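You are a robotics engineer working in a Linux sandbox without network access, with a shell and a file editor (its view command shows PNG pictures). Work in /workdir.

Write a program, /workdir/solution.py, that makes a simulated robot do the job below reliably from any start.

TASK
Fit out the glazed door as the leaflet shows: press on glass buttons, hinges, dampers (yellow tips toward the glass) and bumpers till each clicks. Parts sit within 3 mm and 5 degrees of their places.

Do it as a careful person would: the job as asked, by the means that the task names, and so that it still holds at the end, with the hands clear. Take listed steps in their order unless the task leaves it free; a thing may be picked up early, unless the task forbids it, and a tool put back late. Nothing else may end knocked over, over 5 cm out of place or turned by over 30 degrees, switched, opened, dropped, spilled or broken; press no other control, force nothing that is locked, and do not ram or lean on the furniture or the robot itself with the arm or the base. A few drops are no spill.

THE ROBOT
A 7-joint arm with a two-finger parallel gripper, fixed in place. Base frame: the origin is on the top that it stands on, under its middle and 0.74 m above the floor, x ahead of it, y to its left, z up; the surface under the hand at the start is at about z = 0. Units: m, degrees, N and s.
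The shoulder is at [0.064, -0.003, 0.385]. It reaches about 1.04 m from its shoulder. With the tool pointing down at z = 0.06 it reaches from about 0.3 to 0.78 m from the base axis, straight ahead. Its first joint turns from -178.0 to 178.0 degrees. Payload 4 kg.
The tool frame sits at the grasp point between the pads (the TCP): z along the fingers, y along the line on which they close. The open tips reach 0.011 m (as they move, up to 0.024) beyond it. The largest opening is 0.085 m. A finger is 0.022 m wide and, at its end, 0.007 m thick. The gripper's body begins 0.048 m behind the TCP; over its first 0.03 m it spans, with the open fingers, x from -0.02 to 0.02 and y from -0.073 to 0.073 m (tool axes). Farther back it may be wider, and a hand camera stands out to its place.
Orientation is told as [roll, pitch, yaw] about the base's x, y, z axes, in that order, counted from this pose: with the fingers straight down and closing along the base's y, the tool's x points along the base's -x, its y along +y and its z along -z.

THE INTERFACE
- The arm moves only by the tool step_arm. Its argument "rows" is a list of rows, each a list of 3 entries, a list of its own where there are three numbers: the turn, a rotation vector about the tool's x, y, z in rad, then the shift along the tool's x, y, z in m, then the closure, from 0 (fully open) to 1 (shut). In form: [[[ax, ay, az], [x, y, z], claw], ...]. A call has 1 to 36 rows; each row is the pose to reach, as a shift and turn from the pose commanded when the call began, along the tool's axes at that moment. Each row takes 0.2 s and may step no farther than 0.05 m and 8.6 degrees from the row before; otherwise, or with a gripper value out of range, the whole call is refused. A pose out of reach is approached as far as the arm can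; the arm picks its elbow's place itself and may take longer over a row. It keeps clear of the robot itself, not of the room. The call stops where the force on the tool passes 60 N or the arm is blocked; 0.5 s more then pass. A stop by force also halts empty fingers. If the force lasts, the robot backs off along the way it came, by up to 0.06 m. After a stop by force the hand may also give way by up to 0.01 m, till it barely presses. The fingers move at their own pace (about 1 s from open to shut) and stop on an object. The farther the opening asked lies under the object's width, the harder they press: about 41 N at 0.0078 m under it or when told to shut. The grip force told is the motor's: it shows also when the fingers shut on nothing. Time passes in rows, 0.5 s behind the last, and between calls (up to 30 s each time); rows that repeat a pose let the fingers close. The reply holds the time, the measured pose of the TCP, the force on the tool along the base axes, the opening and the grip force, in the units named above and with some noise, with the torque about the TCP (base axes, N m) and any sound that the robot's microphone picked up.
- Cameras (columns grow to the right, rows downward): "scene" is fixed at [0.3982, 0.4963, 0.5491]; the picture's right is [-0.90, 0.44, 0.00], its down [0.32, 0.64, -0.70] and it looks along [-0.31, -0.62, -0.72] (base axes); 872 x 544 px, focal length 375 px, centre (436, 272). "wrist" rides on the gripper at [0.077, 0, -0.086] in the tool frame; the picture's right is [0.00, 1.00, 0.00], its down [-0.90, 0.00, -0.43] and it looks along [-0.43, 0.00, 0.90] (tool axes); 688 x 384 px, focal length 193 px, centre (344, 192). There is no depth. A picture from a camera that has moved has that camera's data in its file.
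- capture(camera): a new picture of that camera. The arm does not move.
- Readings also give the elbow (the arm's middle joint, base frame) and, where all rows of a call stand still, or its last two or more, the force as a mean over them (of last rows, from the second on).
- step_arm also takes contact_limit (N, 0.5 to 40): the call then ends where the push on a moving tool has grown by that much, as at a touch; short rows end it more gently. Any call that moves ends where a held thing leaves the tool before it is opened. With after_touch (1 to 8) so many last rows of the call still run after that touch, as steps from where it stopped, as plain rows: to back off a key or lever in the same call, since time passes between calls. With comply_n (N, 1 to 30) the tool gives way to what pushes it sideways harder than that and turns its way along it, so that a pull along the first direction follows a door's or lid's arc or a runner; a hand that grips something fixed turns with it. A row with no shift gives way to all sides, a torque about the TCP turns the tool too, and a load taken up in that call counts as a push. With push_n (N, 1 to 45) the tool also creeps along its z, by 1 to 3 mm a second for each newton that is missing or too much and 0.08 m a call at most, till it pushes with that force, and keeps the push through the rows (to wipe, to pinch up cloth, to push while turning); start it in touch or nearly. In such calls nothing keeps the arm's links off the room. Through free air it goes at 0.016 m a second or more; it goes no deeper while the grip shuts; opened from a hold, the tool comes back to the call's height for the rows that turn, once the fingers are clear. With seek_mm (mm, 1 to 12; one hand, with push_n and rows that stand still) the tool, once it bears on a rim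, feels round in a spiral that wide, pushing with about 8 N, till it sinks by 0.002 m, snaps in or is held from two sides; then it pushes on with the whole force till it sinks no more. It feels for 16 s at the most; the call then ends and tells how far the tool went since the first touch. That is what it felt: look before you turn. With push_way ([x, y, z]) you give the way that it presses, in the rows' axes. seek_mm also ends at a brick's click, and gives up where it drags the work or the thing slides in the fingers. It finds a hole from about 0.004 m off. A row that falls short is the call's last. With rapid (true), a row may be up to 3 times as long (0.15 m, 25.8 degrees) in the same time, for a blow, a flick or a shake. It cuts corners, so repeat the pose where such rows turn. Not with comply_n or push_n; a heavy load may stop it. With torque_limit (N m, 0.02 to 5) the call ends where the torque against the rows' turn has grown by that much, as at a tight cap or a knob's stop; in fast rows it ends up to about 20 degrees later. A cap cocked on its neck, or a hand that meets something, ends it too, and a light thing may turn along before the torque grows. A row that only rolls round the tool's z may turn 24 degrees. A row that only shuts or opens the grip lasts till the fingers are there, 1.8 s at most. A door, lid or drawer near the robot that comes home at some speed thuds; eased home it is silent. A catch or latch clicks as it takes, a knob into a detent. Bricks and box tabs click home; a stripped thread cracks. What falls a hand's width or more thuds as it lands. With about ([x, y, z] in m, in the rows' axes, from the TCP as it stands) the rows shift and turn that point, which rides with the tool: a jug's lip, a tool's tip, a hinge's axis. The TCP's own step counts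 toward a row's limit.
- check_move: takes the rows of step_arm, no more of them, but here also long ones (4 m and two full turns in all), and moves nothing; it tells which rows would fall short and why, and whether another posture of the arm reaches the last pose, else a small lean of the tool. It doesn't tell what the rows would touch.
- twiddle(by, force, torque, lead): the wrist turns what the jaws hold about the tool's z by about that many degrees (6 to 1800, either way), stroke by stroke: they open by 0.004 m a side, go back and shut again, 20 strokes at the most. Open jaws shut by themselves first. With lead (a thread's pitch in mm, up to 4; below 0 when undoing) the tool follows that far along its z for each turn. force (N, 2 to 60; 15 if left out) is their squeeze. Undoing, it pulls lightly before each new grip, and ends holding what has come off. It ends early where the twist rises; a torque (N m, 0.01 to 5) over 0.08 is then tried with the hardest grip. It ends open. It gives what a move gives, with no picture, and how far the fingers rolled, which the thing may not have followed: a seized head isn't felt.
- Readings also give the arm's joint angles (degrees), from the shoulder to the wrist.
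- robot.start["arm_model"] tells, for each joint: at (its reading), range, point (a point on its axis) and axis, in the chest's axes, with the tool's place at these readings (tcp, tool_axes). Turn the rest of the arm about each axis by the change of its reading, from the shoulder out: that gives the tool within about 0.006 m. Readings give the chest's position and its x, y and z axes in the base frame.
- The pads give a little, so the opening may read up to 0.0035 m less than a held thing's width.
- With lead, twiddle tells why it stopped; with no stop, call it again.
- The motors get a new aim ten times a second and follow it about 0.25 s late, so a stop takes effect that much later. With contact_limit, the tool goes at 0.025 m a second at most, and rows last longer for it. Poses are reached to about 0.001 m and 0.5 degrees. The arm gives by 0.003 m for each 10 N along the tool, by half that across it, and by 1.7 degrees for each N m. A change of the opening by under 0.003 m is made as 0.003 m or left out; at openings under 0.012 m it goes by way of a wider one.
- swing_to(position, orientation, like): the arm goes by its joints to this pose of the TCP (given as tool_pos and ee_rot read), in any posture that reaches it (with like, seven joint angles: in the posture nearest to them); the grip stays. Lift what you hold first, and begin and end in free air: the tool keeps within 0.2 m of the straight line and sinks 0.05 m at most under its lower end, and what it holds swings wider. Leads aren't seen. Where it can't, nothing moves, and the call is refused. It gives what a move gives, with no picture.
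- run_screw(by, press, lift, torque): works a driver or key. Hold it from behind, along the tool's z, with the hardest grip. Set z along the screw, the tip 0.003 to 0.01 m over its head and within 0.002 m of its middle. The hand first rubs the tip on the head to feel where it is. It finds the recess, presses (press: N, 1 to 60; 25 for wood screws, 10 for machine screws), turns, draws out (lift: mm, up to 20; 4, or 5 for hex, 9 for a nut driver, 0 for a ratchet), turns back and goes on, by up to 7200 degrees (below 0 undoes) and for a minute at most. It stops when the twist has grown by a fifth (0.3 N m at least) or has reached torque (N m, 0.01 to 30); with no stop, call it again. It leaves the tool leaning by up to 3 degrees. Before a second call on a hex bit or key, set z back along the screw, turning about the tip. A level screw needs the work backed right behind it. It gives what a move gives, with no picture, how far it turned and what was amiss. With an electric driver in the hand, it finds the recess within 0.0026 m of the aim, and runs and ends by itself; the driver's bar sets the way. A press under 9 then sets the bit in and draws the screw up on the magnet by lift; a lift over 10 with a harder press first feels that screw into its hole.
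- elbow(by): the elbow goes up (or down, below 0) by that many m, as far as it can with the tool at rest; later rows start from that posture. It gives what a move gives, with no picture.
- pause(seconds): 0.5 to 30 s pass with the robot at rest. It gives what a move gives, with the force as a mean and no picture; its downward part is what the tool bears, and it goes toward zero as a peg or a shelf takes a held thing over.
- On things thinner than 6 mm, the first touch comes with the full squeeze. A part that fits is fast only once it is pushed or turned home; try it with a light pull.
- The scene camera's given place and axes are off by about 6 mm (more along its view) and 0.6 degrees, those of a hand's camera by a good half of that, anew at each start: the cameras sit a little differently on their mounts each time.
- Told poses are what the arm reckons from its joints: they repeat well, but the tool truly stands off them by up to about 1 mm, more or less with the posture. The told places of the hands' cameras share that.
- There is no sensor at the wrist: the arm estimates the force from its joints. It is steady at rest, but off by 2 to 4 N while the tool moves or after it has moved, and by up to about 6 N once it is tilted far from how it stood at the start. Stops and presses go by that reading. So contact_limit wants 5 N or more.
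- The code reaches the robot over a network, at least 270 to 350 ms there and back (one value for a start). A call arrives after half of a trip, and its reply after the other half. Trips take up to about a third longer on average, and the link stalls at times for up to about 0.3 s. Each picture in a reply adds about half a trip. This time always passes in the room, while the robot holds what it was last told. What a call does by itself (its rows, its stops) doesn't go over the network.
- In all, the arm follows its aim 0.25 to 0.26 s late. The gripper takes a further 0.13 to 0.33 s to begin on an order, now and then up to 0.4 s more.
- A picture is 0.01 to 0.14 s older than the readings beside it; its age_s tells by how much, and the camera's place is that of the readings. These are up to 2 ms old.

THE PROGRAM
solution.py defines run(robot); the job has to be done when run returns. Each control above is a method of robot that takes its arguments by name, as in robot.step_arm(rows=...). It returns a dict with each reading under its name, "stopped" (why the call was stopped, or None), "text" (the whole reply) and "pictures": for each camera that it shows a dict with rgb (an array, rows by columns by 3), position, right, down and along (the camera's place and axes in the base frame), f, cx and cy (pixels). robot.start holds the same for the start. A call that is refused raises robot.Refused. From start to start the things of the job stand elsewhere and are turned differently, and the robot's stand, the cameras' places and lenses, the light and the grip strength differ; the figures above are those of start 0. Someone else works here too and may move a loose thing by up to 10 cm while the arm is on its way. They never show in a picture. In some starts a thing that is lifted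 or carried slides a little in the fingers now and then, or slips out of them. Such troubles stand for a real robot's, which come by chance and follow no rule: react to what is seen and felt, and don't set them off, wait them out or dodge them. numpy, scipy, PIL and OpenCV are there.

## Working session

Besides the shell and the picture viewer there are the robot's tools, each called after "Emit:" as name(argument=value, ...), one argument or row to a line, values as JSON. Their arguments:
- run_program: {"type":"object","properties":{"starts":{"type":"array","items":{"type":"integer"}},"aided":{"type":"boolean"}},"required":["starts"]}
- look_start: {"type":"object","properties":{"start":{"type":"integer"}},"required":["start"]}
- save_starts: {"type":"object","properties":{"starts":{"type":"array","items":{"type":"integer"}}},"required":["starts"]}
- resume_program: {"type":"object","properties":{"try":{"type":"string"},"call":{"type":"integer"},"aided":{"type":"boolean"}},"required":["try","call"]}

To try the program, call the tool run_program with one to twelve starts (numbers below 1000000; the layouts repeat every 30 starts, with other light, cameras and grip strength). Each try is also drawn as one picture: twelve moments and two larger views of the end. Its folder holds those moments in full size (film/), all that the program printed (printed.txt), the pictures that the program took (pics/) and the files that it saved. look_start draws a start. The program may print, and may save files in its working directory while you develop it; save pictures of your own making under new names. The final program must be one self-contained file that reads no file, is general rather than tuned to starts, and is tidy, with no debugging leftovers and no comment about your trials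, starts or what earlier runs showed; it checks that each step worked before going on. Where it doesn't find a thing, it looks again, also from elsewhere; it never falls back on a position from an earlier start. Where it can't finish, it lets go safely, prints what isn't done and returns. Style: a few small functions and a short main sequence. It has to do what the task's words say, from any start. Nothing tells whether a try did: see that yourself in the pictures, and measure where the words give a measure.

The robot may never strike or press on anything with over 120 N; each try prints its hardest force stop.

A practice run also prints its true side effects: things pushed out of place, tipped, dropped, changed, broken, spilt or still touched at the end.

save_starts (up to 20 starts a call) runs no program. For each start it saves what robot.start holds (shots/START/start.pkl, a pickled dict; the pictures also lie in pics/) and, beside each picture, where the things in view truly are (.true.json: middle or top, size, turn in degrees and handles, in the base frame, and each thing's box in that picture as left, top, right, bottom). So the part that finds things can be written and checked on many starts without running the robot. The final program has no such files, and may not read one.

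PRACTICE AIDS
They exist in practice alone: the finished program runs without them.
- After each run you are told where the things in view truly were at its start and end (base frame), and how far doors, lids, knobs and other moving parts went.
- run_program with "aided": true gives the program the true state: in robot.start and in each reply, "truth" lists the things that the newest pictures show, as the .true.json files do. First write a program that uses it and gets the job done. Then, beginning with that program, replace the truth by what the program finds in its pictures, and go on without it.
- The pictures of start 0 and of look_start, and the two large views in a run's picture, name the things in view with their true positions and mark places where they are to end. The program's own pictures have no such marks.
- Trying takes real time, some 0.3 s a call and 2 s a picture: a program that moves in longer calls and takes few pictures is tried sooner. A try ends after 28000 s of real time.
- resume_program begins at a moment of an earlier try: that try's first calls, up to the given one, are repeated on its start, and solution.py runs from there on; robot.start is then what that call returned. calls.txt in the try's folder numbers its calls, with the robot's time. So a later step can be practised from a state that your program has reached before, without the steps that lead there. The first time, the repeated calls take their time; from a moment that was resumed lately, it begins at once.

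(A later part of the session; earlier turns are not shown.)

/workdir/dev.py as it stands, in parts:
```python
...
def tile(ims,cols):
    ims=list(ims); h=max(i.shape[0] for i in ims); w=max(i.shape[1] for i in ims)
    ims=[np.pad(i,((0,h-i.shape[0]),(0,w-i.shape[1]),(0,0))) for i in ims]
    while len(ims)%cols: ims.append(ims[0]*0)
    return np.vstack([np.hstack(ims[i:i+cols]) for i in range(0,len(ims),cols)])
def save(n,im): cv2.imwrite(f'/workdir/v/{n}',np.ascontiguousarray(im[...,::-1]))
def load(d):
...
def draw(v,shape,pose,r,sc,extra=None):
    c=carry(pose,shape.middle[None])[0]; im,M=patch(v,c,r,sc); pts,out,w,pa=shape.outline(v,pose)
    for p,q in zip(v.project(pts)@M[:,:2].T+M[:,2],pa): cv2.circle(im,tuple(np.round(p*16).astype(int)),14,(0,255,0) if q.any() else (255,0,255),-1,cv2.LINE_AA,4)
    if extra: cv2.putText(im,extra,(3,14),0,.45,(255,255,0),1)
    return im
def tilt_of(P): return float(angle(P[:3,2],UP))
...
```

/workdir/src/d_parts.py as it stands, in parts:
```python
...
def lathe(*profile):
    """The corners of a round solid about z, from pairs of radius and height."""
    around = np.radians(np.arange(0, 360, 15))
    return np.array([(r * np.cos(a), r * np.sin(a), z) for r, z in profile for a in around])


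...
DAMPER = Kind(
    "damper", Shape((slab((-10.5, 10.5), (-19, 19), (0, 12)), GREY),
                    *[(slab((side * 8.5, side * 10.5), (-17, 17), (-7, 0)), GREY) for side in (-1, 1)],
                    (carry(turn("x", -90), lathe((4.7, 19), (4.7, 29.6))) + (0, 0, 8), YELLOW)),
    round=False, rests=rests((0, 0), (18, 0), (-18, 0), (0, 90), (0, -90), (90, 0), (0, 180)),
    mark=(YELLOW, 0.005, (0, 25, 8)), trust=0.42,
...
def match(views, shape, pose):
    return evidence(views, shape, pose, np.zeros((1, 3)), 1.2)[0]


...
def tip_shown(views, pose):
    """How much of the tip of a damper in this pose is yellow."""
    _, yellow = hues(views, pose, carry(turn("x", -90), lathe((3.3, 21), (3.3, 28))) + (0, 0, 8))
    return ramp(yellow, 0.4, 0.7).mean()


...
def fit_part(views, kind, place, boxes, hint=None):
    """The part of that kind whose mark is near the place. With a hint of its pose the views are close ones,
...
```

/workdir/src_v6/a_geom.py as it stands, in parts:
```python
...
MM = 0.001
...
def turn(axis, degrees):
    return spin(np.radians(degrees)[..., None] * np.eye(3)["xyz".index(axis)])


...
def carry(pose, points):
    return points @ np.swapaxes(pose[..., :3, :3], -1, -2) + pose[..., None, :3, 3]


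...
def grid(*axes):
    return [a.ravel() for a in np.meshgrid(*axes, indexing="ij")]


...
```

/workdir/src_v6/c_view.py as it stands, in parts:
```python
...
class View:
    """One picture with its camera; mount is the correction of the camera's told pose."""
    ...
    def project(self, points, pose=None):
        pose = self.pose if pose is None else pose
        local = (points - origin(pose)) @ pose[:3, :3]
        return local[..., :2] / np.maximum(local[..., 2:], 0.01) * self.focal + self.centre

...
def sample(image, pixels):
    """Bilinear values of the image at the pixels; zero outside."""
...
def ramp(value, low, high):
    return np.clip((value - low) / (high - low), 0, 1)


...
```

```bash
cd /workdir; cat > t.py <<'E'
from dev import *
import dev
O=pickle.load(open('/tmp/damp.pkl','rb'))[int(sys.argv[1])::2]
rt=dev.rate; L=[]
def r(views,kind,pose,boxes):
    s=rt(views,kind,pose,boxes); L.append((s,pose)); return s
dev.rate=r
for o in O:
    V=[View(dict(p,rgb=cv2.imdecode(im,1)),o['mount'],h,w) for im,p,h,w in o['pics']]; L.clear()
    fit_part(V,DAMPER,o['place'],o['boxes'],o['hint'])
    o['c']=[(s,p,match(V,DAMPER.shape,p),tip_shown(V,p),k>=len(L)-6) for k,(s,p) in enumerate(L)]
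pickle.dump(O,open(f'/tmp/damp{sys.argv[1]}.pkl','wb'))
E
(OMP_NUM_THREADS=1 python t.py 0 & OMP_NUM_THREADS=1 python t.py 1; wait)
cat > t2.py <<'E'
from dev import *
O=sum((pickle.load(open(f'/tmp/damp{k}.pkl','rb')) for k in (0,1)),[])
TIP=carry(turn("x", -90), lathe((4.7, 19), (4.7, 29.6))) + (0, 0, 8)
def covered(views,pose,lo=.9,hi=1.3,pad=0.3):
    out=[]
    for view in views:
        hull=view.project(carry(pose,TIP*MM)); size=np.ptp(hull,axis=0).max()
        pixels=hull.mean(0)+np.stack(grid(*[np.linspace(-size,size,25)]*2),-1)
        tones=sample(view.tone,pixels); yellow=ramp(tones[:,1]-tones[:,2],lo,hi)
        sides=ConvexHull(hull).equations; inside=(pixels@sides[:,:2].T+sides[:,2]).max(1)<pad
        out.append(((yellow*inside).sum(),yellow.sum()))
    out=np.array(out); return (out[:,0].sum()+1)/(out[:,1].sum()+1)
rows=[]
for o in O:
    V=[View(dict(p,rgb=cv2.imdecode(im,1)),o['mount'],h,w) for im,p,h,w in o['pics']]
    tt=o['truth']['tilt']; C=sorted(o['c'],key=lambda c:-c[0])[:14]
    C=[(c[0]-.04*c[4],covered(V,c[1]),c[3],abs(tilt_of(c[1])-tt)<14) for c in C]
    g=[c for c in C if c[3]]; w=[c for c in C if not c[3]]
    def margin(f): return max(map(f,g),default=0)-max(map(f,w),default=0)
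    rows.append((margin(lambda c:c[0]),margin(lambda c:c[0]*c[1]),o['run'],o['t'],tt,np.round(max(g,default=(0,0,0))[:3],2),np.round(max(w,default=(0,0,0))[:3],2)))
for r in sorted(rows,key=lambda r:min(r[:2]))[:30]: print(round(r[0],2),round(r[1],2),*r[2:])
print(np.percentile([r[5][1] for r in rows],[0,5,25,50]),np.percentile([r[0] for r in rows],[0,5,25,50]),np.percentile([r[1] for r in rows],[0,5,25,50]))
E
OMP_NUM_THREADS=1 python t2.py
```

```text
-0.01 -0.0 057_start83 659 90 [0.48 0.96 0.83] [0.49 0.86 0.84]
-0.01 0.05 057_start83 495 90 [0.47 0.96 0.7 ] [0.48 0.84 0.71]
-0.0 0.03 057_start83 571 90 [0.5  0.97 0.83] [0.5  0.84 0.85]
0.01 0.03 057_start83 738 90 [0.49 0.97 0.83] [0.48 0.81 0.79]
0.02 0.03 043_start17 1160.3 90 [0.5  0.95 0.87] [0.48 0.86 0.83]
0.05 0.05 046_start17 1223.2 180 [0.59 0.99 0.9 ] [0.54 0.99 0.92]
0.09 0.08 043_start28 1053.9 17 [0.59 0.99 0.77] [0.5  1.   0.79]
0.09 0.09 049_start23 990.9 19 [0.6  0.98 0.76] [0.51 0.97 0.86]
0.09 0.28 046_start17 1432.6 90 [0.51 0.94 0.7 ] [0.41 0.48 0.42]
0.1 0.1 049_start25 1033.5 0 [0.35 1.   0.  ] [0.25 1.   0.  ]
0.11 0.13 049_start27 923.8 23 [0.65 0.99 1.  ] [0.54 0.95 1.  ]
0.11 0.13 043_start28 1272.7 21 [0.64 1.   0.93] [0.53 0.97 0.9 ]
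0.11 0.2 043_start8 1041.7 90 [0.47 1.   0.73] [0.36 0.75 0.66]
0.13 0.13 049_start26 1011.5 23 [0.56 0.99 0.9 ] [0.44 0.98 0.84]
0.13 0.14 045_start14 852.5 0 [0.39 0.98 0.64] [0.26 0.95 0.58]
0.13 0.14 046_start20 1133.0 0 [0.68 1.   0.9 ] [0.55 0.98 0.96]
0.15 0.13 037_start10 2799.7 0 [0.66 0.96 0.98] [0.51 0.98 0.95]
0.14 0.13 043_start17 1664.2 4 [0.53 0.96 0.99] [0.4  0.96 1.  ]
0.14 0.14 037_start10 2864.3 0 [0.58 0.95 0.96] [0.43 0.95 0.9 ]
0.14 0.16 047_start17 899.8 0 [0.62 1.   0.81] [0.47 0.97 0.7 ]
0.15 0.19 046_start19 1169.8 21 [0.53 1.   0.68] [0.38 0.89 0.75]
0.15 0.15 037_start10 2686.1 0 [0.68 0.96 1.  ] [0.53 0.96 1.  ]
0.15 0.15 043_start28 1114.5 0 [0.67 1.   0.89] [0.52 0.99 0.78]
0.15 0.17 033_start8 664.6 0 [0.66 1.   0.83] [0.51 0.94 0.78]
0.15 0.16 046_start18 790.7 17 [0.66 1.   1.  ] [0.51 0.99 0.9 ]
0.15 0.15 033_start3 602.6 0 [0.7  0.96 0.93] [0.55 0.95 0.89]
0.15 0.16 043_start8 884.2 0 [0.65 1.   0.84] [0.5  0.98 0.8 ]
0.15 0.17 043_start17 1102.7 0 [0.62 1.   0.79] [0.46 0.96 0.7 ]
0.16 0.15 045_start10 1005.5 0 [0.65 0.97 0.97] [0.5  0.97 0.88]
0.15 0.19 037_start10 2973.8 0 [0.67 0.98 0.9 ] [0.52 0.91 0.82]
[0.92 0.95 0.97 0.99] [-0.013  0.088  0.16   0.183] [-0.     0.086  0.17   0.199]
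```

```bash
cd /workdir; cat >> t2.py <<'E'
ims=[]
for o in O:
    if o['truth']['tilt']!=90: continue
    V=[View(dict(p,rgb=cv2.imdecode(im,1)),o['mount'],h,w) for im,p,h,w in o['pics']]
    C=sorted(o['c'],key=lambda c:-c[0])[:14]
    print(o['run'],o['t'],[(round(float(c[0]-.04*c[4]),2),round(float(covered(V,c[1])),2),round(float(covered(V,c[1],pad=-.3)),2),round(tilt_of(c[1]))) for c in C])
    g=[c for c in C if abs(tilt_of(c[1])-90)<14][0]
    if o['t'] in (659,1160.3): ims+=[draw(v,DAMPER.shape,g[1],40,5) for v in V]
save('a.png',tile(ims,3))
E
OMP_NUM_THREADS=1 python t2.py | tail -7
```

```text
043_start8 1041.7 [(0.47, 1.0, 0.98, 90), (0.43, 1.0, 0.97, 89), (0.43, 1.0, 0.98, 89), (0.43, 1.0, 0.98, 89), (0.47, 1.0, 0.97, 90), (0.34, 0.48, 0.42, 5), (0.32, 0.37, 0.33, 4), (0.36, 0.75, 0.65, 18), (0.35, 0.38, 0.34, 0), (0.34, 0.62, 0.51, 18), (0.33, 0.51, 0.45, 180), (0.32, 0.6, 0.51, 180), (0.32, 0.29, 0.27, 0), (0.27, 0.27, 0.25, 4)]
046_start17 1432.6 [(0.47, 0.95, 0.91, 91), (0.47, 0.95, 0.91, 91), (0.47, 0.95, 0.91, 91), (0.51, 0.94, 0.9, 90), (0.51, 0.94, 0.9, 90), (0.41, 0.48, 0.44, 0), (0.41, 0.47, 0.42, 0), (0.36, 0.47, 0.43, 3), (0.36, 0.47, 0.43, 2), (0.36, 0.47, 0.42, 2), (0.34, 0.57, 0.52, 18), (0.33, 0.54, 0.48, 180), (0.33, 0.54, 0.48, 180), (0.32, 0.46, 0.44, 18)]
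057_start83 495 [(0.44, 0.84, 0.78, 4), (0.48, 0.84, 0.82, 0), (0.43, 0.96, 0.92, 90), (0.43, 0.96, 0.92, 90), (0.43, 0.96, 0.91, 90), (0.47, 0.96, 0.91, 90), (0.47, 0.94, 0.88, 90), (0.44, 0.71, 0.65, 0), (0.39, 0.7, 0.63, 6), (0.39, 0.69, 0.62, 6), (0.33, 0.95, 0.9, 18), (0.33, 0.65, 0.55, 180), (0.31, 0.56, 0.46, 180), (0.27, 0.62, 0.57, 18)]
057_start83 659 [(0.48, 0.95, 0.9, 8), (0.48, 0.95, 0.9, 8), (0.48, 0.96, 0.91, 8), (0.48, 0.96, 0.9, 8), (0.49, 0.86, 0.79, 0), (0.49, 0.86, 0.79, 0), (0.45, 0.96, 0.87, 90), (0.44, 0.96, 0.87, 90), (0.48, 0.96, 0.87, 90), (0.39, 0.97, 0.93, 18), (0.39, 0.97, 0.94, 18), (0.35, 0.74, 0.65, 180), (0.34, 0.47, 0.39, 180), (0.31, 0.98, 0.94, 90)]
043_start17 1160.3 [(0.47, 0.95, 0.9, 172), (0.47, 0.95, 0.9, 172), (0.5, 0.95, 0.9, 90), (0.5, 0.96, 0.91, 90), (0.44, 0.96, 0.91, 97), (0.44, 0.96, 0.92, 97), (0.44, 0.96, 0.92, 97), (0.48, 0.86, 0.75, 180), (0.48, 0.85, 0.76, 180), (0.35, 0.37, 0.3, 1), (0.39, 0.37, 0.31, 0), (0.39, 0.36, 0.31, 0), (0.35, 0.81, 0.74, 18), (0.31, 0.35, 0.3, 18)]
057_start83 571 [(0.47, 0.96, 0.88, 8), (0.46, 0.96, 0.88, 9), (0.46, 0.96, 0.88, 9), (0.46, 0.91, 0.83, 4), (0.5, 0.84, 0.77, 0), (0.46, 0.97, 0.9, 90), (0.46, 0.97, 0.9, 90), (0.5, 0.97, 0.9, 90), (0.48, 0.73, 0.66, 0), (0.41, 0.96, 0.9, 18), (0.4, 0.97, 0.91, 18), (0.32, 0.4, 0.31, 180), (0.29, 0.36, 0.28, 180), (0.29, 0.97, 0.93, 90)]
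057_start83 738 [(0.47, 0.94, 0.88, 7), (0.47, 0.94, 0.87, 7), (0.46, 0.95, 0.89, 7), (0.45, 0.96, 0.9, 8), (0.45, 0.97, 0.9, 91), (0.45, 0.97, 0.9, 91), (0.49, 0.97, 0.9, 90), (0.48, 0.81, 0.75, 0), (0.48, 0.85, 0.8, 0), (0.4, 0.95, 0.9, 18), (0.34, 0.67, 0.63, 18), (0.34, 0.66, 0.57, 180), (0.33, 0.44, 0.37, 180), (0.29, 0.95, 0.92, 90)]
```

View /workdir/v/a.png

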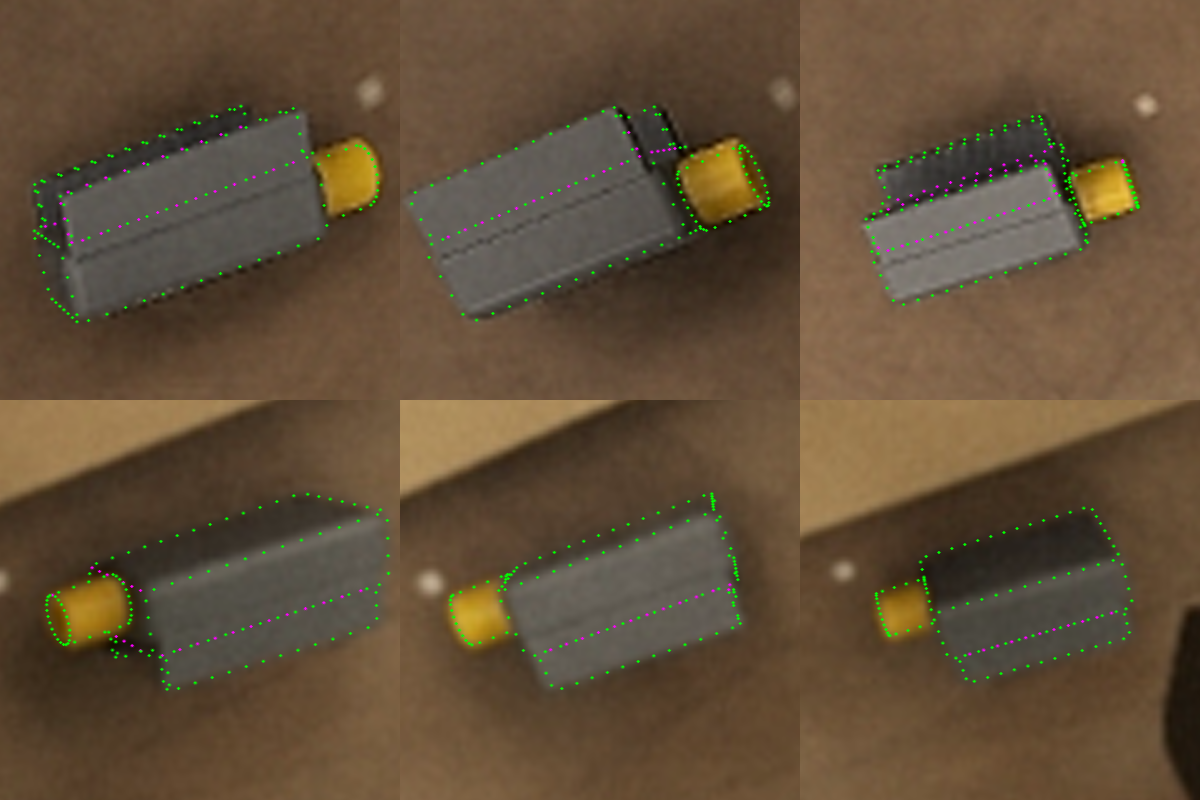

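```bash
cd /workdir && ls && wc -l src/*.py solution.py && cat build.sh
```

```text
__pycache__
alllay.py
b.sh
ba.py
build.sh
cal1.npy
cal17.npy
cand
cands.py
cl.py
collect.py
collect2.py
crop.py
debug.py
dev.py
e1.py
ed.py
evalfit.py
evalsv.py
evalsv2.py
exp.py
fits.pkl
held.pkl
held.py
lf.py
lib0.py
m.py
m2.py
mont.py
o1.txt
o2.txt
pics
plantest.py
probe.py
prof.pkl
prof.py
resttest.py
rs.py
rs2.py
runs
sc.py
sc2.py
sc3.py
seattest.py
seq.py
shapeopt.py
shots
show.py
solution.py
src
src_v1
src_v2
src_v3
src_v4
src_v5
src_v6
start0
sumlog.sh
t.py
t2.py
tight.py
v
vis0.py
   111 src/a_geom.py
   240 src/b_arm.py
   179 src/c_view.py
   374 src/d_parts.py
   180 src/e_look.py
   478 src/f_job.py
  1561 solution.py
  3123 total
cd /workdir; cat src/*.py $1 > solution.py; python -m pyflakes solution.py 2>/dev/null | head; python -c "import ast;ast.parse(open('/workdir/solution.py').read())"
```

```bash
cd /workdir && cat src/d_parts.py
```

```text
# ---------------------------------------------------------------- the parts' shapes

WHITE, RED, BROWN, YELLOW, GREY, STEEL, DARK, WOOD, GREEN = np.array([
    (-0.5, 0, 2.5), (8, -8, 0), (7, -12, 4), (1, 1, -2), (-5, 0, 5),
    (-2, -1, 3.5), (-2, -2, 1), (3, 3, -4.5), (-6, 6, 0)], np.float32)
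FREE, LYING = (0.01, 0.01, 0.01, 0.3, 0.3, 0.3), (0.01, 0.01, 2e-4, 0.005, 0.005, 0.3)
FLAT, HELD = (0.01, 0.01, 1e-5, 1e-5, 1e-5, 0.3), (0.001, 0.001, 0.001, 0.02, 0.05, 0.02)


def slab(x, y, z):
    return np.array(list(product(x, y, z)), float)


def lathe(*profile):
    """The corners of a round solid about z, from pairs of radius and height."""
    around = np.radians(np.arange(0, 360, 15))
    return np.array([(r * np.cos(a), r * np.sin(a), z) for r, z in profile for a in around])


class Shape:
    """The edges of a few convex solids, each given by its corners in millimetres and by the way
    in which its colour differs from what is around it."""

    def __init__(self, *solids, spacing=3):
        edges, self.planes = [], []
        for index, (corners, paint) in enumerate(solids):
            hull = ConvexHull(corners * MM)
            self.planes.append(np.unique(hull.equations.round(6), axis=0))
            for face, k in product(range(hull.nsimplex), range(3)):
                normals = hull.equations[[face, hull.neighbors[face, k]], :3]
                a, b = hull.points[np.delete(hull.simplices[face], k)]
                if face < hull.neighbors[face, k] and angle(*normals) > 1:
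                    count = int(np.ceil(distance(a, b) / (spacing * MM)))
                    edges += [(a + (b - a) * (n + 0.5) / count, (b - a) / count, normals, paint, index) for n in range(count)]
        self.points, self.runs, self.normals, self.paints, self.owners = map(np.array, zip(*edges))
        self.sharp = angle(self.normals[:, 0], self.normals[:, 1]) > 48
        self.corners = np.concatenate([corners for corners, _ in solids]) * MM
        self.sunk = -1
        self.blocks = [box(*zip(corners.min(0), corners.max(0))) for corners, _ in solids]
        self.middle = (self.corners.min(0) + self.corners.max(0)) / 2

    def seated(self):
        """The shape without what lies below its seat."""
        shape = copy(self)
        shape.sunk = -0.1 * MM
        return shape

    def boxes(self, pose):
        return [(pose @ place, half) for place, half in self.blocks]

    def outline(self, view, pose):
        """The visible edges: their places, outward directions in the picture, weights, and expected steps in tone."""
        rays = origin(inverse(pose) @ view.pose) - self.points
        facing = (self.normals * rays[:, None]).sum(-1) > 0
        shown = np.flatnonzero(((facing[:, 0] != facing[:, 1]) | facing[:, 0] & self.sharp) & (self.points[:, 2] > self.sunk))
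        points, rays, paints = self.points[shown], unit(rays[shown]), self.paints[shown]
        keep, alone = np.ones((2, len(shown)), bool)
        for index, planes in enumerate(self.planes):
            rate = rays @ planes[:, :3].T + 1e-9
            reach = -(points @ planes[:, :3].T + planes[:, 3] - 2e-5) / rate
            near, far = np.where(rate < 0, reach, -9).max(1), np.where(rate > 0, reach, 9).min(1)
            meets = (near < far) & (self.owners[shown] != index)
            keep &= ~(meets & (far > 0.3 * MM))
            alone &= ~(meets & (paints == self.paints[self.owners == index][0]).all(1))
        shown, alone = shown[keep], alone[keep]
        points, normals, facing = self.points[shown], self.normals[shown], facing[shown]
        crease = facing.all(1, keepdims=True)
        across = normals[:, 1] + np.where(crease, -1, 1) * normals[:, 0]
        pixels = view.project(carry(pose, np.array([points, points + self.runs[shown], points + across * MM])))
        along = pixels[1] - pixels[0]
        outward = unit(along[:, ::-1] * (1, -1))
        outward *= np.sign((outward * (pixels[2] - pixels[0])).sum(1, keepdims=True))
        light = np.clip(normals @ pose[2, :3], 0, 1) * facing
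        shading = light[:, :1] - light[:, 1:]
        weights = np.linalg.norm(along, axis=1) * (np.where(alone & ~crease[:, 0], 0.6, 0.06) + 0.6 * np.abs(shading[:, 0]))
        return carry(pose, points), outward, weights, np.where(crease, 1.5 * shading, self.paints[shown] * alone[:, None])


def contrast(tones, paints):
    """How much each spot looks like the expected edge, from the tones on its four sides: up to one, and zero by chance."""
    step = tones[0] - tones[1]
    across, along = (step ** 2).sum(-1), ((tones[2] - tones[3]) ** 2).sum(-1)
    return 0.85 * (across - along) / (across + along + 0.01) + 0.15 * np.tanh((step * paints).sum(-1))


def evidence(views, shape, pose, offsets, span):
    """How well the shape's edges fit the pictures, for each offset of the pose; span is the edges' blur in pixels."""
    total, weight = 0, 1e-6
    for view in views:
        points, outward, weights, paints = shape.outline(view, pose)
        every = slice(None, None, 1 + len(points) // 60 if len(offsets) > 1 else 1)
        pixels, outward = view.project(points[every] + offsets[:, None]), outward[every] * span
        along = outward[:, ::-1] * (1, -1)
        tones = sample(view.blurred(span), pixels + np.array([-outward, outward, -along, along])[:, None])
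        seen = weights[every] / weights[every].sum() * (np.minimum(tones[0, ..., 3], tones[1, ..., 3]) > 0.95)
        total = total + (seen * contrast(tones[..., :3], paints[every])).sum(-1)
        weight = weight + np.maximum(seen.sum(-1), 0.75)
    return total / weight


def refine(views, shape, pose, spread=FREE, axes=np.eye(4), reaches=(5, 4, 3, 2, 2, 1.5, 1.5)):
    """Moves the pose till its edges lie on those in the pictures. The spread tells how freely it may
    shift along and turn about the given axes."""
    moves, gone = np.diag(spread), np.zeros(6)
    for reach in reaches:
        pivot = pose @ shift(shape.middle)
        pivot[:3, :3] = axes[:3, :3]
        trials = pivot @ nudge(moves * 1e-3) @ inverse(pivot)
        steps = np.arange(-reach, reach + 0.1, 0.25)
        rates, misses, trust = [], [], []
        for view in views:
            points, outward, weights, paints = shape.outline(view, pose)
            pixels = view.project(points)
            line = pixels + np.r_[steps, steps[-1] + 0.25 * np.arange(1, 7)][:, None, None] * outward - 0.75 * outward
            values = sample(view.smoothed(), line)
            level = values[..., :3].mean(0) + 6
            change = (values[:-6, :, :3] - values[6:, :, :3]) / level
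            strength = np.linalg.norm(change, axis=-1) + 0.5 * (change * paints).sum(-1)
            strength = np.maximum(strength, 0) * (np.minimum(values[:-6, :, 3], values[6:, :, 3]) > 0.95)
            best = (strength * np.exp(-(steps[:, None] / reach) ** 2)).argmax(0)
            peak = strength ** 4 * (np.abs(steps[:, None] - steps[best]) < 0.8) + 1e-12
            strength = strength[best, np.arange(len(best))]
            misses.append(steps @ peak / peak.sum(0))
            rates.append(((view.project(carry(trials, points)) - pixels) * outward).sum(-1).T * 1e3)
            trust.append(weights * strength ** 2 / (strength ** 2 + 0.02) * 0.5)
        rates, misses, trust = (np.concatenate(each) for each in (rates, misses, trust))
        step = np.zeros(6)
        for _ in range(4):
            weighted = rates.T * trust / (1 + ((misses - rates @ step) / (0.35 * reach)) ** 2)
            step = np.linalg.solve(weighted @ rates + np.eye(6), weighted @ misses - gone)
        gone = gone + step
        pose = pivot @ nudge(step @ moves) @ inverse(pivot) @ pose
    return pose


def rests(*pairs):
    """The ways in which a part can lie, from pairs of pitch and roll; upright comes first."""
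    return np.array([turn("x", pitch) @ turn("y", roll) for pitch, roll in pairs])


def pinch_across(frame, width, length, height, play=PLAY, give=0.0035, turns=False):
    """A way to hold a part: across the frame's x, on a patch so long along its y and so high along its z.
    The fingers come with that play and may close by the give below the width. A pinch that turns may be
    taken from any side of a round part."""
    patch = np.stack(grid([0], np.linspace(-0.5, 0.5, 3) * length, np.linspace(-0.5, 0.5, 9) * height), -1)
    return Pinch(frame, carry(frame, patch), width, width + play, width - give, turns)


Pinch = namedtuple("Pinch", "frame patch width opening least turns")
Kind = namedtuple("Kind", "name shape round rests mark trust pinches depth slack press glides")
Part = namedtuple("Part", "kind pose score")

WING = [(31, 5), (31, 14), (28, 17), (10, 18.5), (16, -3)]
BUTTON = Kind(
    "glass button", Shape((lathe((13, 0), (13, 8), (10, 10)), WHITE), (lathe((2.5, -10), (2.5, 0)), WHITE)),
    round=True, rests=rests((0, 0), (44, 0), (90, 0), (180, 0)), mark=(WHITE, 0.012, (0, 0, 8)), trust=0.55,
    pinches=[pinch_across(shift(0, 0, 0.004), 0.026, 0, 0.008, turns=True)],
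    depth=0.010, slack=0.0045, press=(0, [(0, 0, 10)]), glides=(0, 0))
BUMPER = Kind(
    "bumper", Shape((lathe((7, 0), (7, 6), (4.5, 9)), RED), (lathe((3.1, -9), (3.9, -8), (3.9, 0)), RED), spacing=1.5),
    round=True, rests=rests((0, 0), (71, 0), (90, 0), (134, 0), (180, 0)), mark=(BROWN, 0.007, (0, 0, 1)), trust=0.45,
    pinches=[pinch_across(shift(0, 0, 0.003), 0.014, 0, 0.006, turns=True)],
    depth=0.009, slack=0.0045, press=(0, [(0, 0, 9)]), glides=(0, 0))
DAMPER = Kind(
    "damper", Shape((slab((-10.5, 10.5), (-19, 19), (0, 12)), GREY),
                    *[(slab((side * 8.5, side * 10.5), (-17, 17), (-7, 0)), GREY) for side in (-1, 1)],
                    (carry(turn("x", -90), lathe((4.7, 19), (4.7, 29.6))) + (0, 0, 8), YELLOW)),
    round=False, rests=rests((0, 0), (18, 0), (-18, 0), (0, 90), (0, -90), (90, 0), (0, 180)),
    mark=(YELLOW, 0.005, (0, 25, 8)), trust=0.42,
    pinches=[pinch_across(shift(0, 0, 0.006), 0.022, 0.014, 0.012),
             pinch_across(shift(0, 0.016, 0.008), 0.022, 0.006, 0.008, play=0.0065)],
    depth=0.007, slack=0, press=(0, [(0, y, 13) for y in range(0, 16, 3)]), glides=(0, 0.002, -0.002, 0.005, -0.005))
HINGE = Kind(
    "hinge", Shape((lathe((17.4, -12), (17.4, 1)), STEEL), (slab((-8, 8), (-80.5, -24.5), (4, 18)), STEEL),
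                   (slab((-3.5, 3.5), (-59.3, -36.3), (18, 18.05)), DARK),
                   *[(np.array([(side * x, y, z) for x, y in WING for z in (0, 1.5)]), STEEL) for side in (-1, 1)]),
    round=False, rests=rests((13, 0), (0, 0), (25, 0), (13, 25), (13, -25), (15, 90), (15, -90), (180, 0), (-159, 0)),
    mark=(STEEL, 0.016, (0, 4, 0)), trust=0.4,
    pinches=[pinch_across(shift(0, -0.036, 0.011), 0.016, 0.014, 0.014),
             pinch_across(shift(0, -0.029, 0.013), 0.016, 0.008, 0.01, play=0.0065)],
    depth=0.012, slack=0, press=(0.038, [(0, 6, 1.5)]), glides=(0, 0))
SEATS = ([(BUTTON, shift(x, y, 0)) for x, y in BUTTON_HOLES] + [(HINGE, shift(x, y, 0)) for x, y in CUP_HOLES]
         + [(DAMPER, shift(x, y - 0.0503, 0.018)) for x, y in CUP_HOLES] + [(BUMPER, shift(x, y, 0)) for x, y in BUMPER_HOLES])
DOOR = Shape((slab((-190, 190), (-140, 140), (-19, 0)), GREEN), spacing=4)
PEG_BLOCK = Shape((slab((-55, 55), (-80, 80), (0, 18)), WOOD), spacing=8)
HINGE_BOARD = Shape((slab((-75, 75), (-110, 110), (0, 8)), WOOD), (slab((-70, 70), (-85, -65), (8, 24)), RED), spacing=8)


# ---------------------------------------------------------------- finding things

def floor_height(points, boxes):
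    """The height of the highest low box under each point."""
    height = np.full(points.shape[:-1], -0.01)
    for pose, half in boxes:
        top = pose[2, 3] + half[2]
        if top < 0.045:
            over = (np.abs((points - origin(pose)) @ pose[:3, :2]) < half[:2]).all(-1)
            height = np.where(over, np.maximum(height, top), height)
    return height


def views_of(views, point, boxes):
    """The two views that show the point best: near to it, and with neither the robot nor a box in the way."""
    def rank(view):
        sight = point - 0.008 * UP + np.linspace(0, 0.05, 11)[:, None] * unit(origin(view.pose) - point)
        covered = 1 - sample(view.free, view.project(around)).mean() + 0.15 * (clearance(sight, 0, boxes) < 0)
        return covered + distance(origin(view.pose), point)

    around = point + np.array([(0.02, 0, 0), (-0.02, 0, 0), (0, 0.02, 0), (0, -0.02, 0), (0, 0, 0)])
    return sorted((view for view in views if sample(view.free, view.project(point)) > 0.5), key=rank)[:2]


def blobs(view, flatten, paint):
    """How much each spot of the flattened view has more of the paint than the ring around it."""
    blurred, seen = cv2.split(cv2.GaussianBlur(flatten(np.dstack([view.tone @ paint, view.free])), (0, 0), 1.3))
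    ring = [np.roll(np.where(seen > 0.98, blurred, -9), np.round([7 * np.cos(a), 7 * np.sin(a)]).astype(int), (0, 1))
            for a in np.radians(np.arange(0, 360, 30))]
    ring = np.sort(ring, 0)
    return (blurred - ring[-3]) * (seen > 0.98) * (ring[3] > -9)


def tangles(view, flatten):
    """How densely edges run in all directions round each spot of the flattened view; bare steel has no steady colour."""
    x, y = (cv2.Sobel(view.blurred(1.2)[..., :3], -1, *order) / 8 for order in ((1, 0), (0, 1)))
    moments = np.dstack([(x * x).sum(-1), (y * y).sum(-1), (x * y).sum(-1)])
    moments *= (cv2.erode(view.free, np.ones((7, 7)), borderValue=0) / (moments[..., 0] + moments[..., 1] + 0.005))[..., None]
    xx, yy, xy = cv2.split(cv2.GaussianBlur(flatten(cv2.GaussianBlur(moments, (0, 0), 2)), (0, 0), 2.8))
    return xx + yy - np.hypot(xx - yy, 2 * xy)


def seeds(view, kind, boxes):
    """Places in the view that look like the kind's mark, and how strongly."""
    paint, radius, _ = kind.mark
    cell, level = radius / 3, shift(*view.ground(view.centre, 0.015))
    flatten = partial(view.flat, frame=level, size=(0.7, 0.7), cell=cell)
    strength = tangles(view, flatten) if kind is HINGE else blobs(view, flatten, paint)
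    rows, columns = np.nonzero((strength > 0.25) & (strength == ndimage.maximum_filter(strength, 7)))
    pixels = view.project(carry(level, (np.c_[columns, rows, 0 * rows] - (len(strength) // 2, len(strength) // 2, 0)) * cell))
    places = view.ground(pixels, 0.012 + floor_height(view.ground(pixels, 0.025), boxes)[:, None])
    return [(value, place) for value, place in zip(strength[rows, columns], places)
            if distance(place, origin(view.pose)) < 0.42]


def starting_poses(views, shape, guesses, offsets, span, count):
    """The guesses that fit the views best, each moved by its best offset."""
    scores = np.array([evidence(views, shape, guess, offsets, span) for guess in guesses])
    return [shift(offsets[scores[k].argmax()]) @ guesses[k] for k in np.argsort(-scores.max(1))[:count]]


def match(views, shape, pose):
    return evidence(views, shape, pose, np.zeros((1, 3)), 1.2)[0]


def hues(views, pose, corners):
    """By how much red exceeds green, and green blue, at these corners in each view."""
    tones = np.array([sample(view.tone, view.project(carry(pose, corners * MM))) for view in views])
    return tones[..., 0] - tones[..., 1], tones[..., 1] - tones[..., 2]


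def tip_shown(views, pose):
    """How much of the tip of a damper in this pose is yellow."""
    _, yellow = hues(views, pose, carry(turn("x", -90), lathe((3.3, 21), (3.3, 28))) + (0, 0, 8))
    return ramp(yellow, 0.4, 0.7).mean()


def head_shown(views, pose):
    """How much of the head of a bumper in this pose is reddish brown."""
    red, yellow = hues(views, pose, lathe((5, 1), (5, 6)))
    return (ramp(red, 0.05, 0.25) * ramp(yellow, 0.9, 0.6)).mean()


def face_shown(views, pose):
    """How well the upper face of a button in this pose is as it should be: plain, or with the peg on it.
    That cannot be told of one that leans, or lies in the shade of the base plate."""
    if abs(pose[2, 2]) < 0.9 or screened(origin(pose) + UP, origin(pose)):
        return 1
    upright = pose[2, 2] > 0
    points = carry(pose, np.stack(grid(*[np.linspace(-4, 4, 7)] * 2, 10 if upright else -2), -1) * MM)
    tones = [sample(view.tone, view.project(points))[:, 1].reshape(7, 7) for view in views]
    rough = np.median([np.hypot(*np.gradient(tone)).max() for tone in tones])
    return ramp(rough, 0.08, 0.03) if upright else ramp(rough, 0.03, 0.08)


def rate(views, kind, pose, boxes):
    """How well a part in this pose explains the views, less what speaks against it; an upright peg may be in a hole."""
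    def sunk(corners):
        return max(0, -clearance(carry(pose, corners), 0, boxes) - 0.0025)

    shape, doubt = kind.shape, 40 * sunk(kind.shape.corners)
    if kind.round and pose[2, 2] > 0.97 and pose[2, 3] > 0.012 and doubt > 0.1:
        shape, doubt = shape.seated(), 0.1 + 40 * sunk(shape.corners[shape.corners[:, 2] >= 0])
    shown = {BUTTON.name: face_shown, DAMPER.name: tip_shown, BUMPER.name: head_shown}.get(kind.name, lambda *_: 1)
    return match(views, shape, pose) * (0.5 + 0.5 * shown(views, pose)) - doubt


def fit_part(views, kind, place, boxes, hint=None):
    """The part of that kind whose mark is near the place. With a hint of its pose the views are close ones,
    which may show it in a pose that is not a rest."""
    shape, yaws = kind.shape, turn("z", np.arange(0, 360, 30 if kind.round else 15))
    turned = [rest[None] if kind.round and abs(rest[2, 2]) > 0.99 else yaws @ rest for rest in kind.rests]
    reach, count = (0.022, 9) if kind is HINGE else (0.007, 5)
    floors = floor_height(place + np.stack(grid(*[(-0.015, 0, 0.015)] * 2, [0]), -1), boxes)
    heights = np.unique(np.r_[floors, max(floors.max() - kind.depth * kind.round, floors.min())].round(3))
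    starts = []
    for guesses, levels in product(turned, [heights] if hint is None else heights):
        offsets = np.stack(grid(*[np.linspace(-reach, reach, count)] * 2, levels), -1)
        guesses = shift(place) @ guesses @ shift(-np.array(kind.mark[2]) * MM)
        guesses[:, 2, 3] -= carry(guesses, shape.corners)[..., 2].min(1)
        starts += starting_poses(views, shape, guesses, offsets, *(2, 1) if hint is None else (3, 2))
    poses = [refine(views, shape, pose, LYING) for pose in starts]
    parts = sorted((Part(kind, pose, rate(views, kind, pose, boxes)) for pose in poses), key=lambda part: -part.score)
    if hint is not None:
        poses = [refine(views, shape, pose) for pose in [hint] + [part.pose for part in parts[:5]]]
        parts += [Part(kind, pose, rate(views, kind, pose, boxes) - 0.04) for pose in poses]
    return max(parts, key=lambda part: part.score)


def sure(part):
    return part.score > part.kind.trust


def middle(part):
    return origin(part.pose @ shift(part.kind.shape.middle))


def mark(part):
    return origin(part.pose @ shift(np.array(part.kind.mark[2]) * MM))


def settled(part):
    """The part, stood quite straight where it is nearly so."""
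    if part.kind is HINGE or abs(part.pose[2, 2]) < np.cos(np.radians(9)):
        return part
    straighten = spin(np.cross(part.pose[:3, 2], UP * np.sign(part.pose[2, 2])))
    pivot = shift(origin(part.pose @ part.kind.pinches[0].frame))
    return part._replace(pose=pivot @ straighten @ inverse(pivot) @ part.pose)


def touches(part, points, margin):
    return clearance(np.reshape(points, (-1, 3)), margin, part.kind.shape.boxes(part.pose)) < 0


def overlaps(part, others):
    """Whether the part is in the place of one of the others; a damper may sit on a hinge."""
    others = [other for other in others if not (part.kind is DAMPER and other.kind is HINGE)]
    return any(touches(other, [mark(part), middle(part)], 0.002) for other in others)


def find_parts(views, kind, wanted, boxes, known, allowed):
    """The likely parts of that kind in the views, the surest first, leaving out those that are known."""
    tried, parts = [], []
    for _, place in sorted((seed for view in views for seed in seeds(view, kind, boxes)), key=lambda seed: -seed[0]):
        found = [part for part in parts if sure(part)]
        if len(tried) >= 25 or len(found) >= wanted:
            break
        showing = views_of(views, place, boxes)
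        if (showing and allowed(place) and not any(touches(part, place, 0.005) for part in found + known)
                and all(distance(place[:2], other[:2]) > kind.mark[1] + 0.004 for other in tried)):
            tried.append(place)
            parts = sorted(parts + [fit_part(showing, kind, place, boxes)], key=lambda part: -part.score)
            parts = [part for k, part in enumerate(parts)
                     if part.score > 0.7 * kind.trust and not overlaps(part, parts[:k] + known)]
    return parts


def find_board(views, shape, near):
    """The pose of a board that lies near the given pose."""
    offsets = np.stack(grid(*[np.arange(-0.11, 0.111, 0.0055)] * 2, [0]), -1)
    views = [view for view in views if distance(origin(view.pose)[:2], origin(near)[:2]) < 0.3] or views
    views = sorted(views, key=lambda view: distance(origin(view.pose), origin(near)))[:12]
    starts = starting_poses(views, shape, near @ turn("z", np.arange(-32, 33, 4)), offsets, 4, 4)
    return max((refine(views, shape, pose, FLAT) for pose in starts), key=lambda pose: match(views, shape, pose))
```

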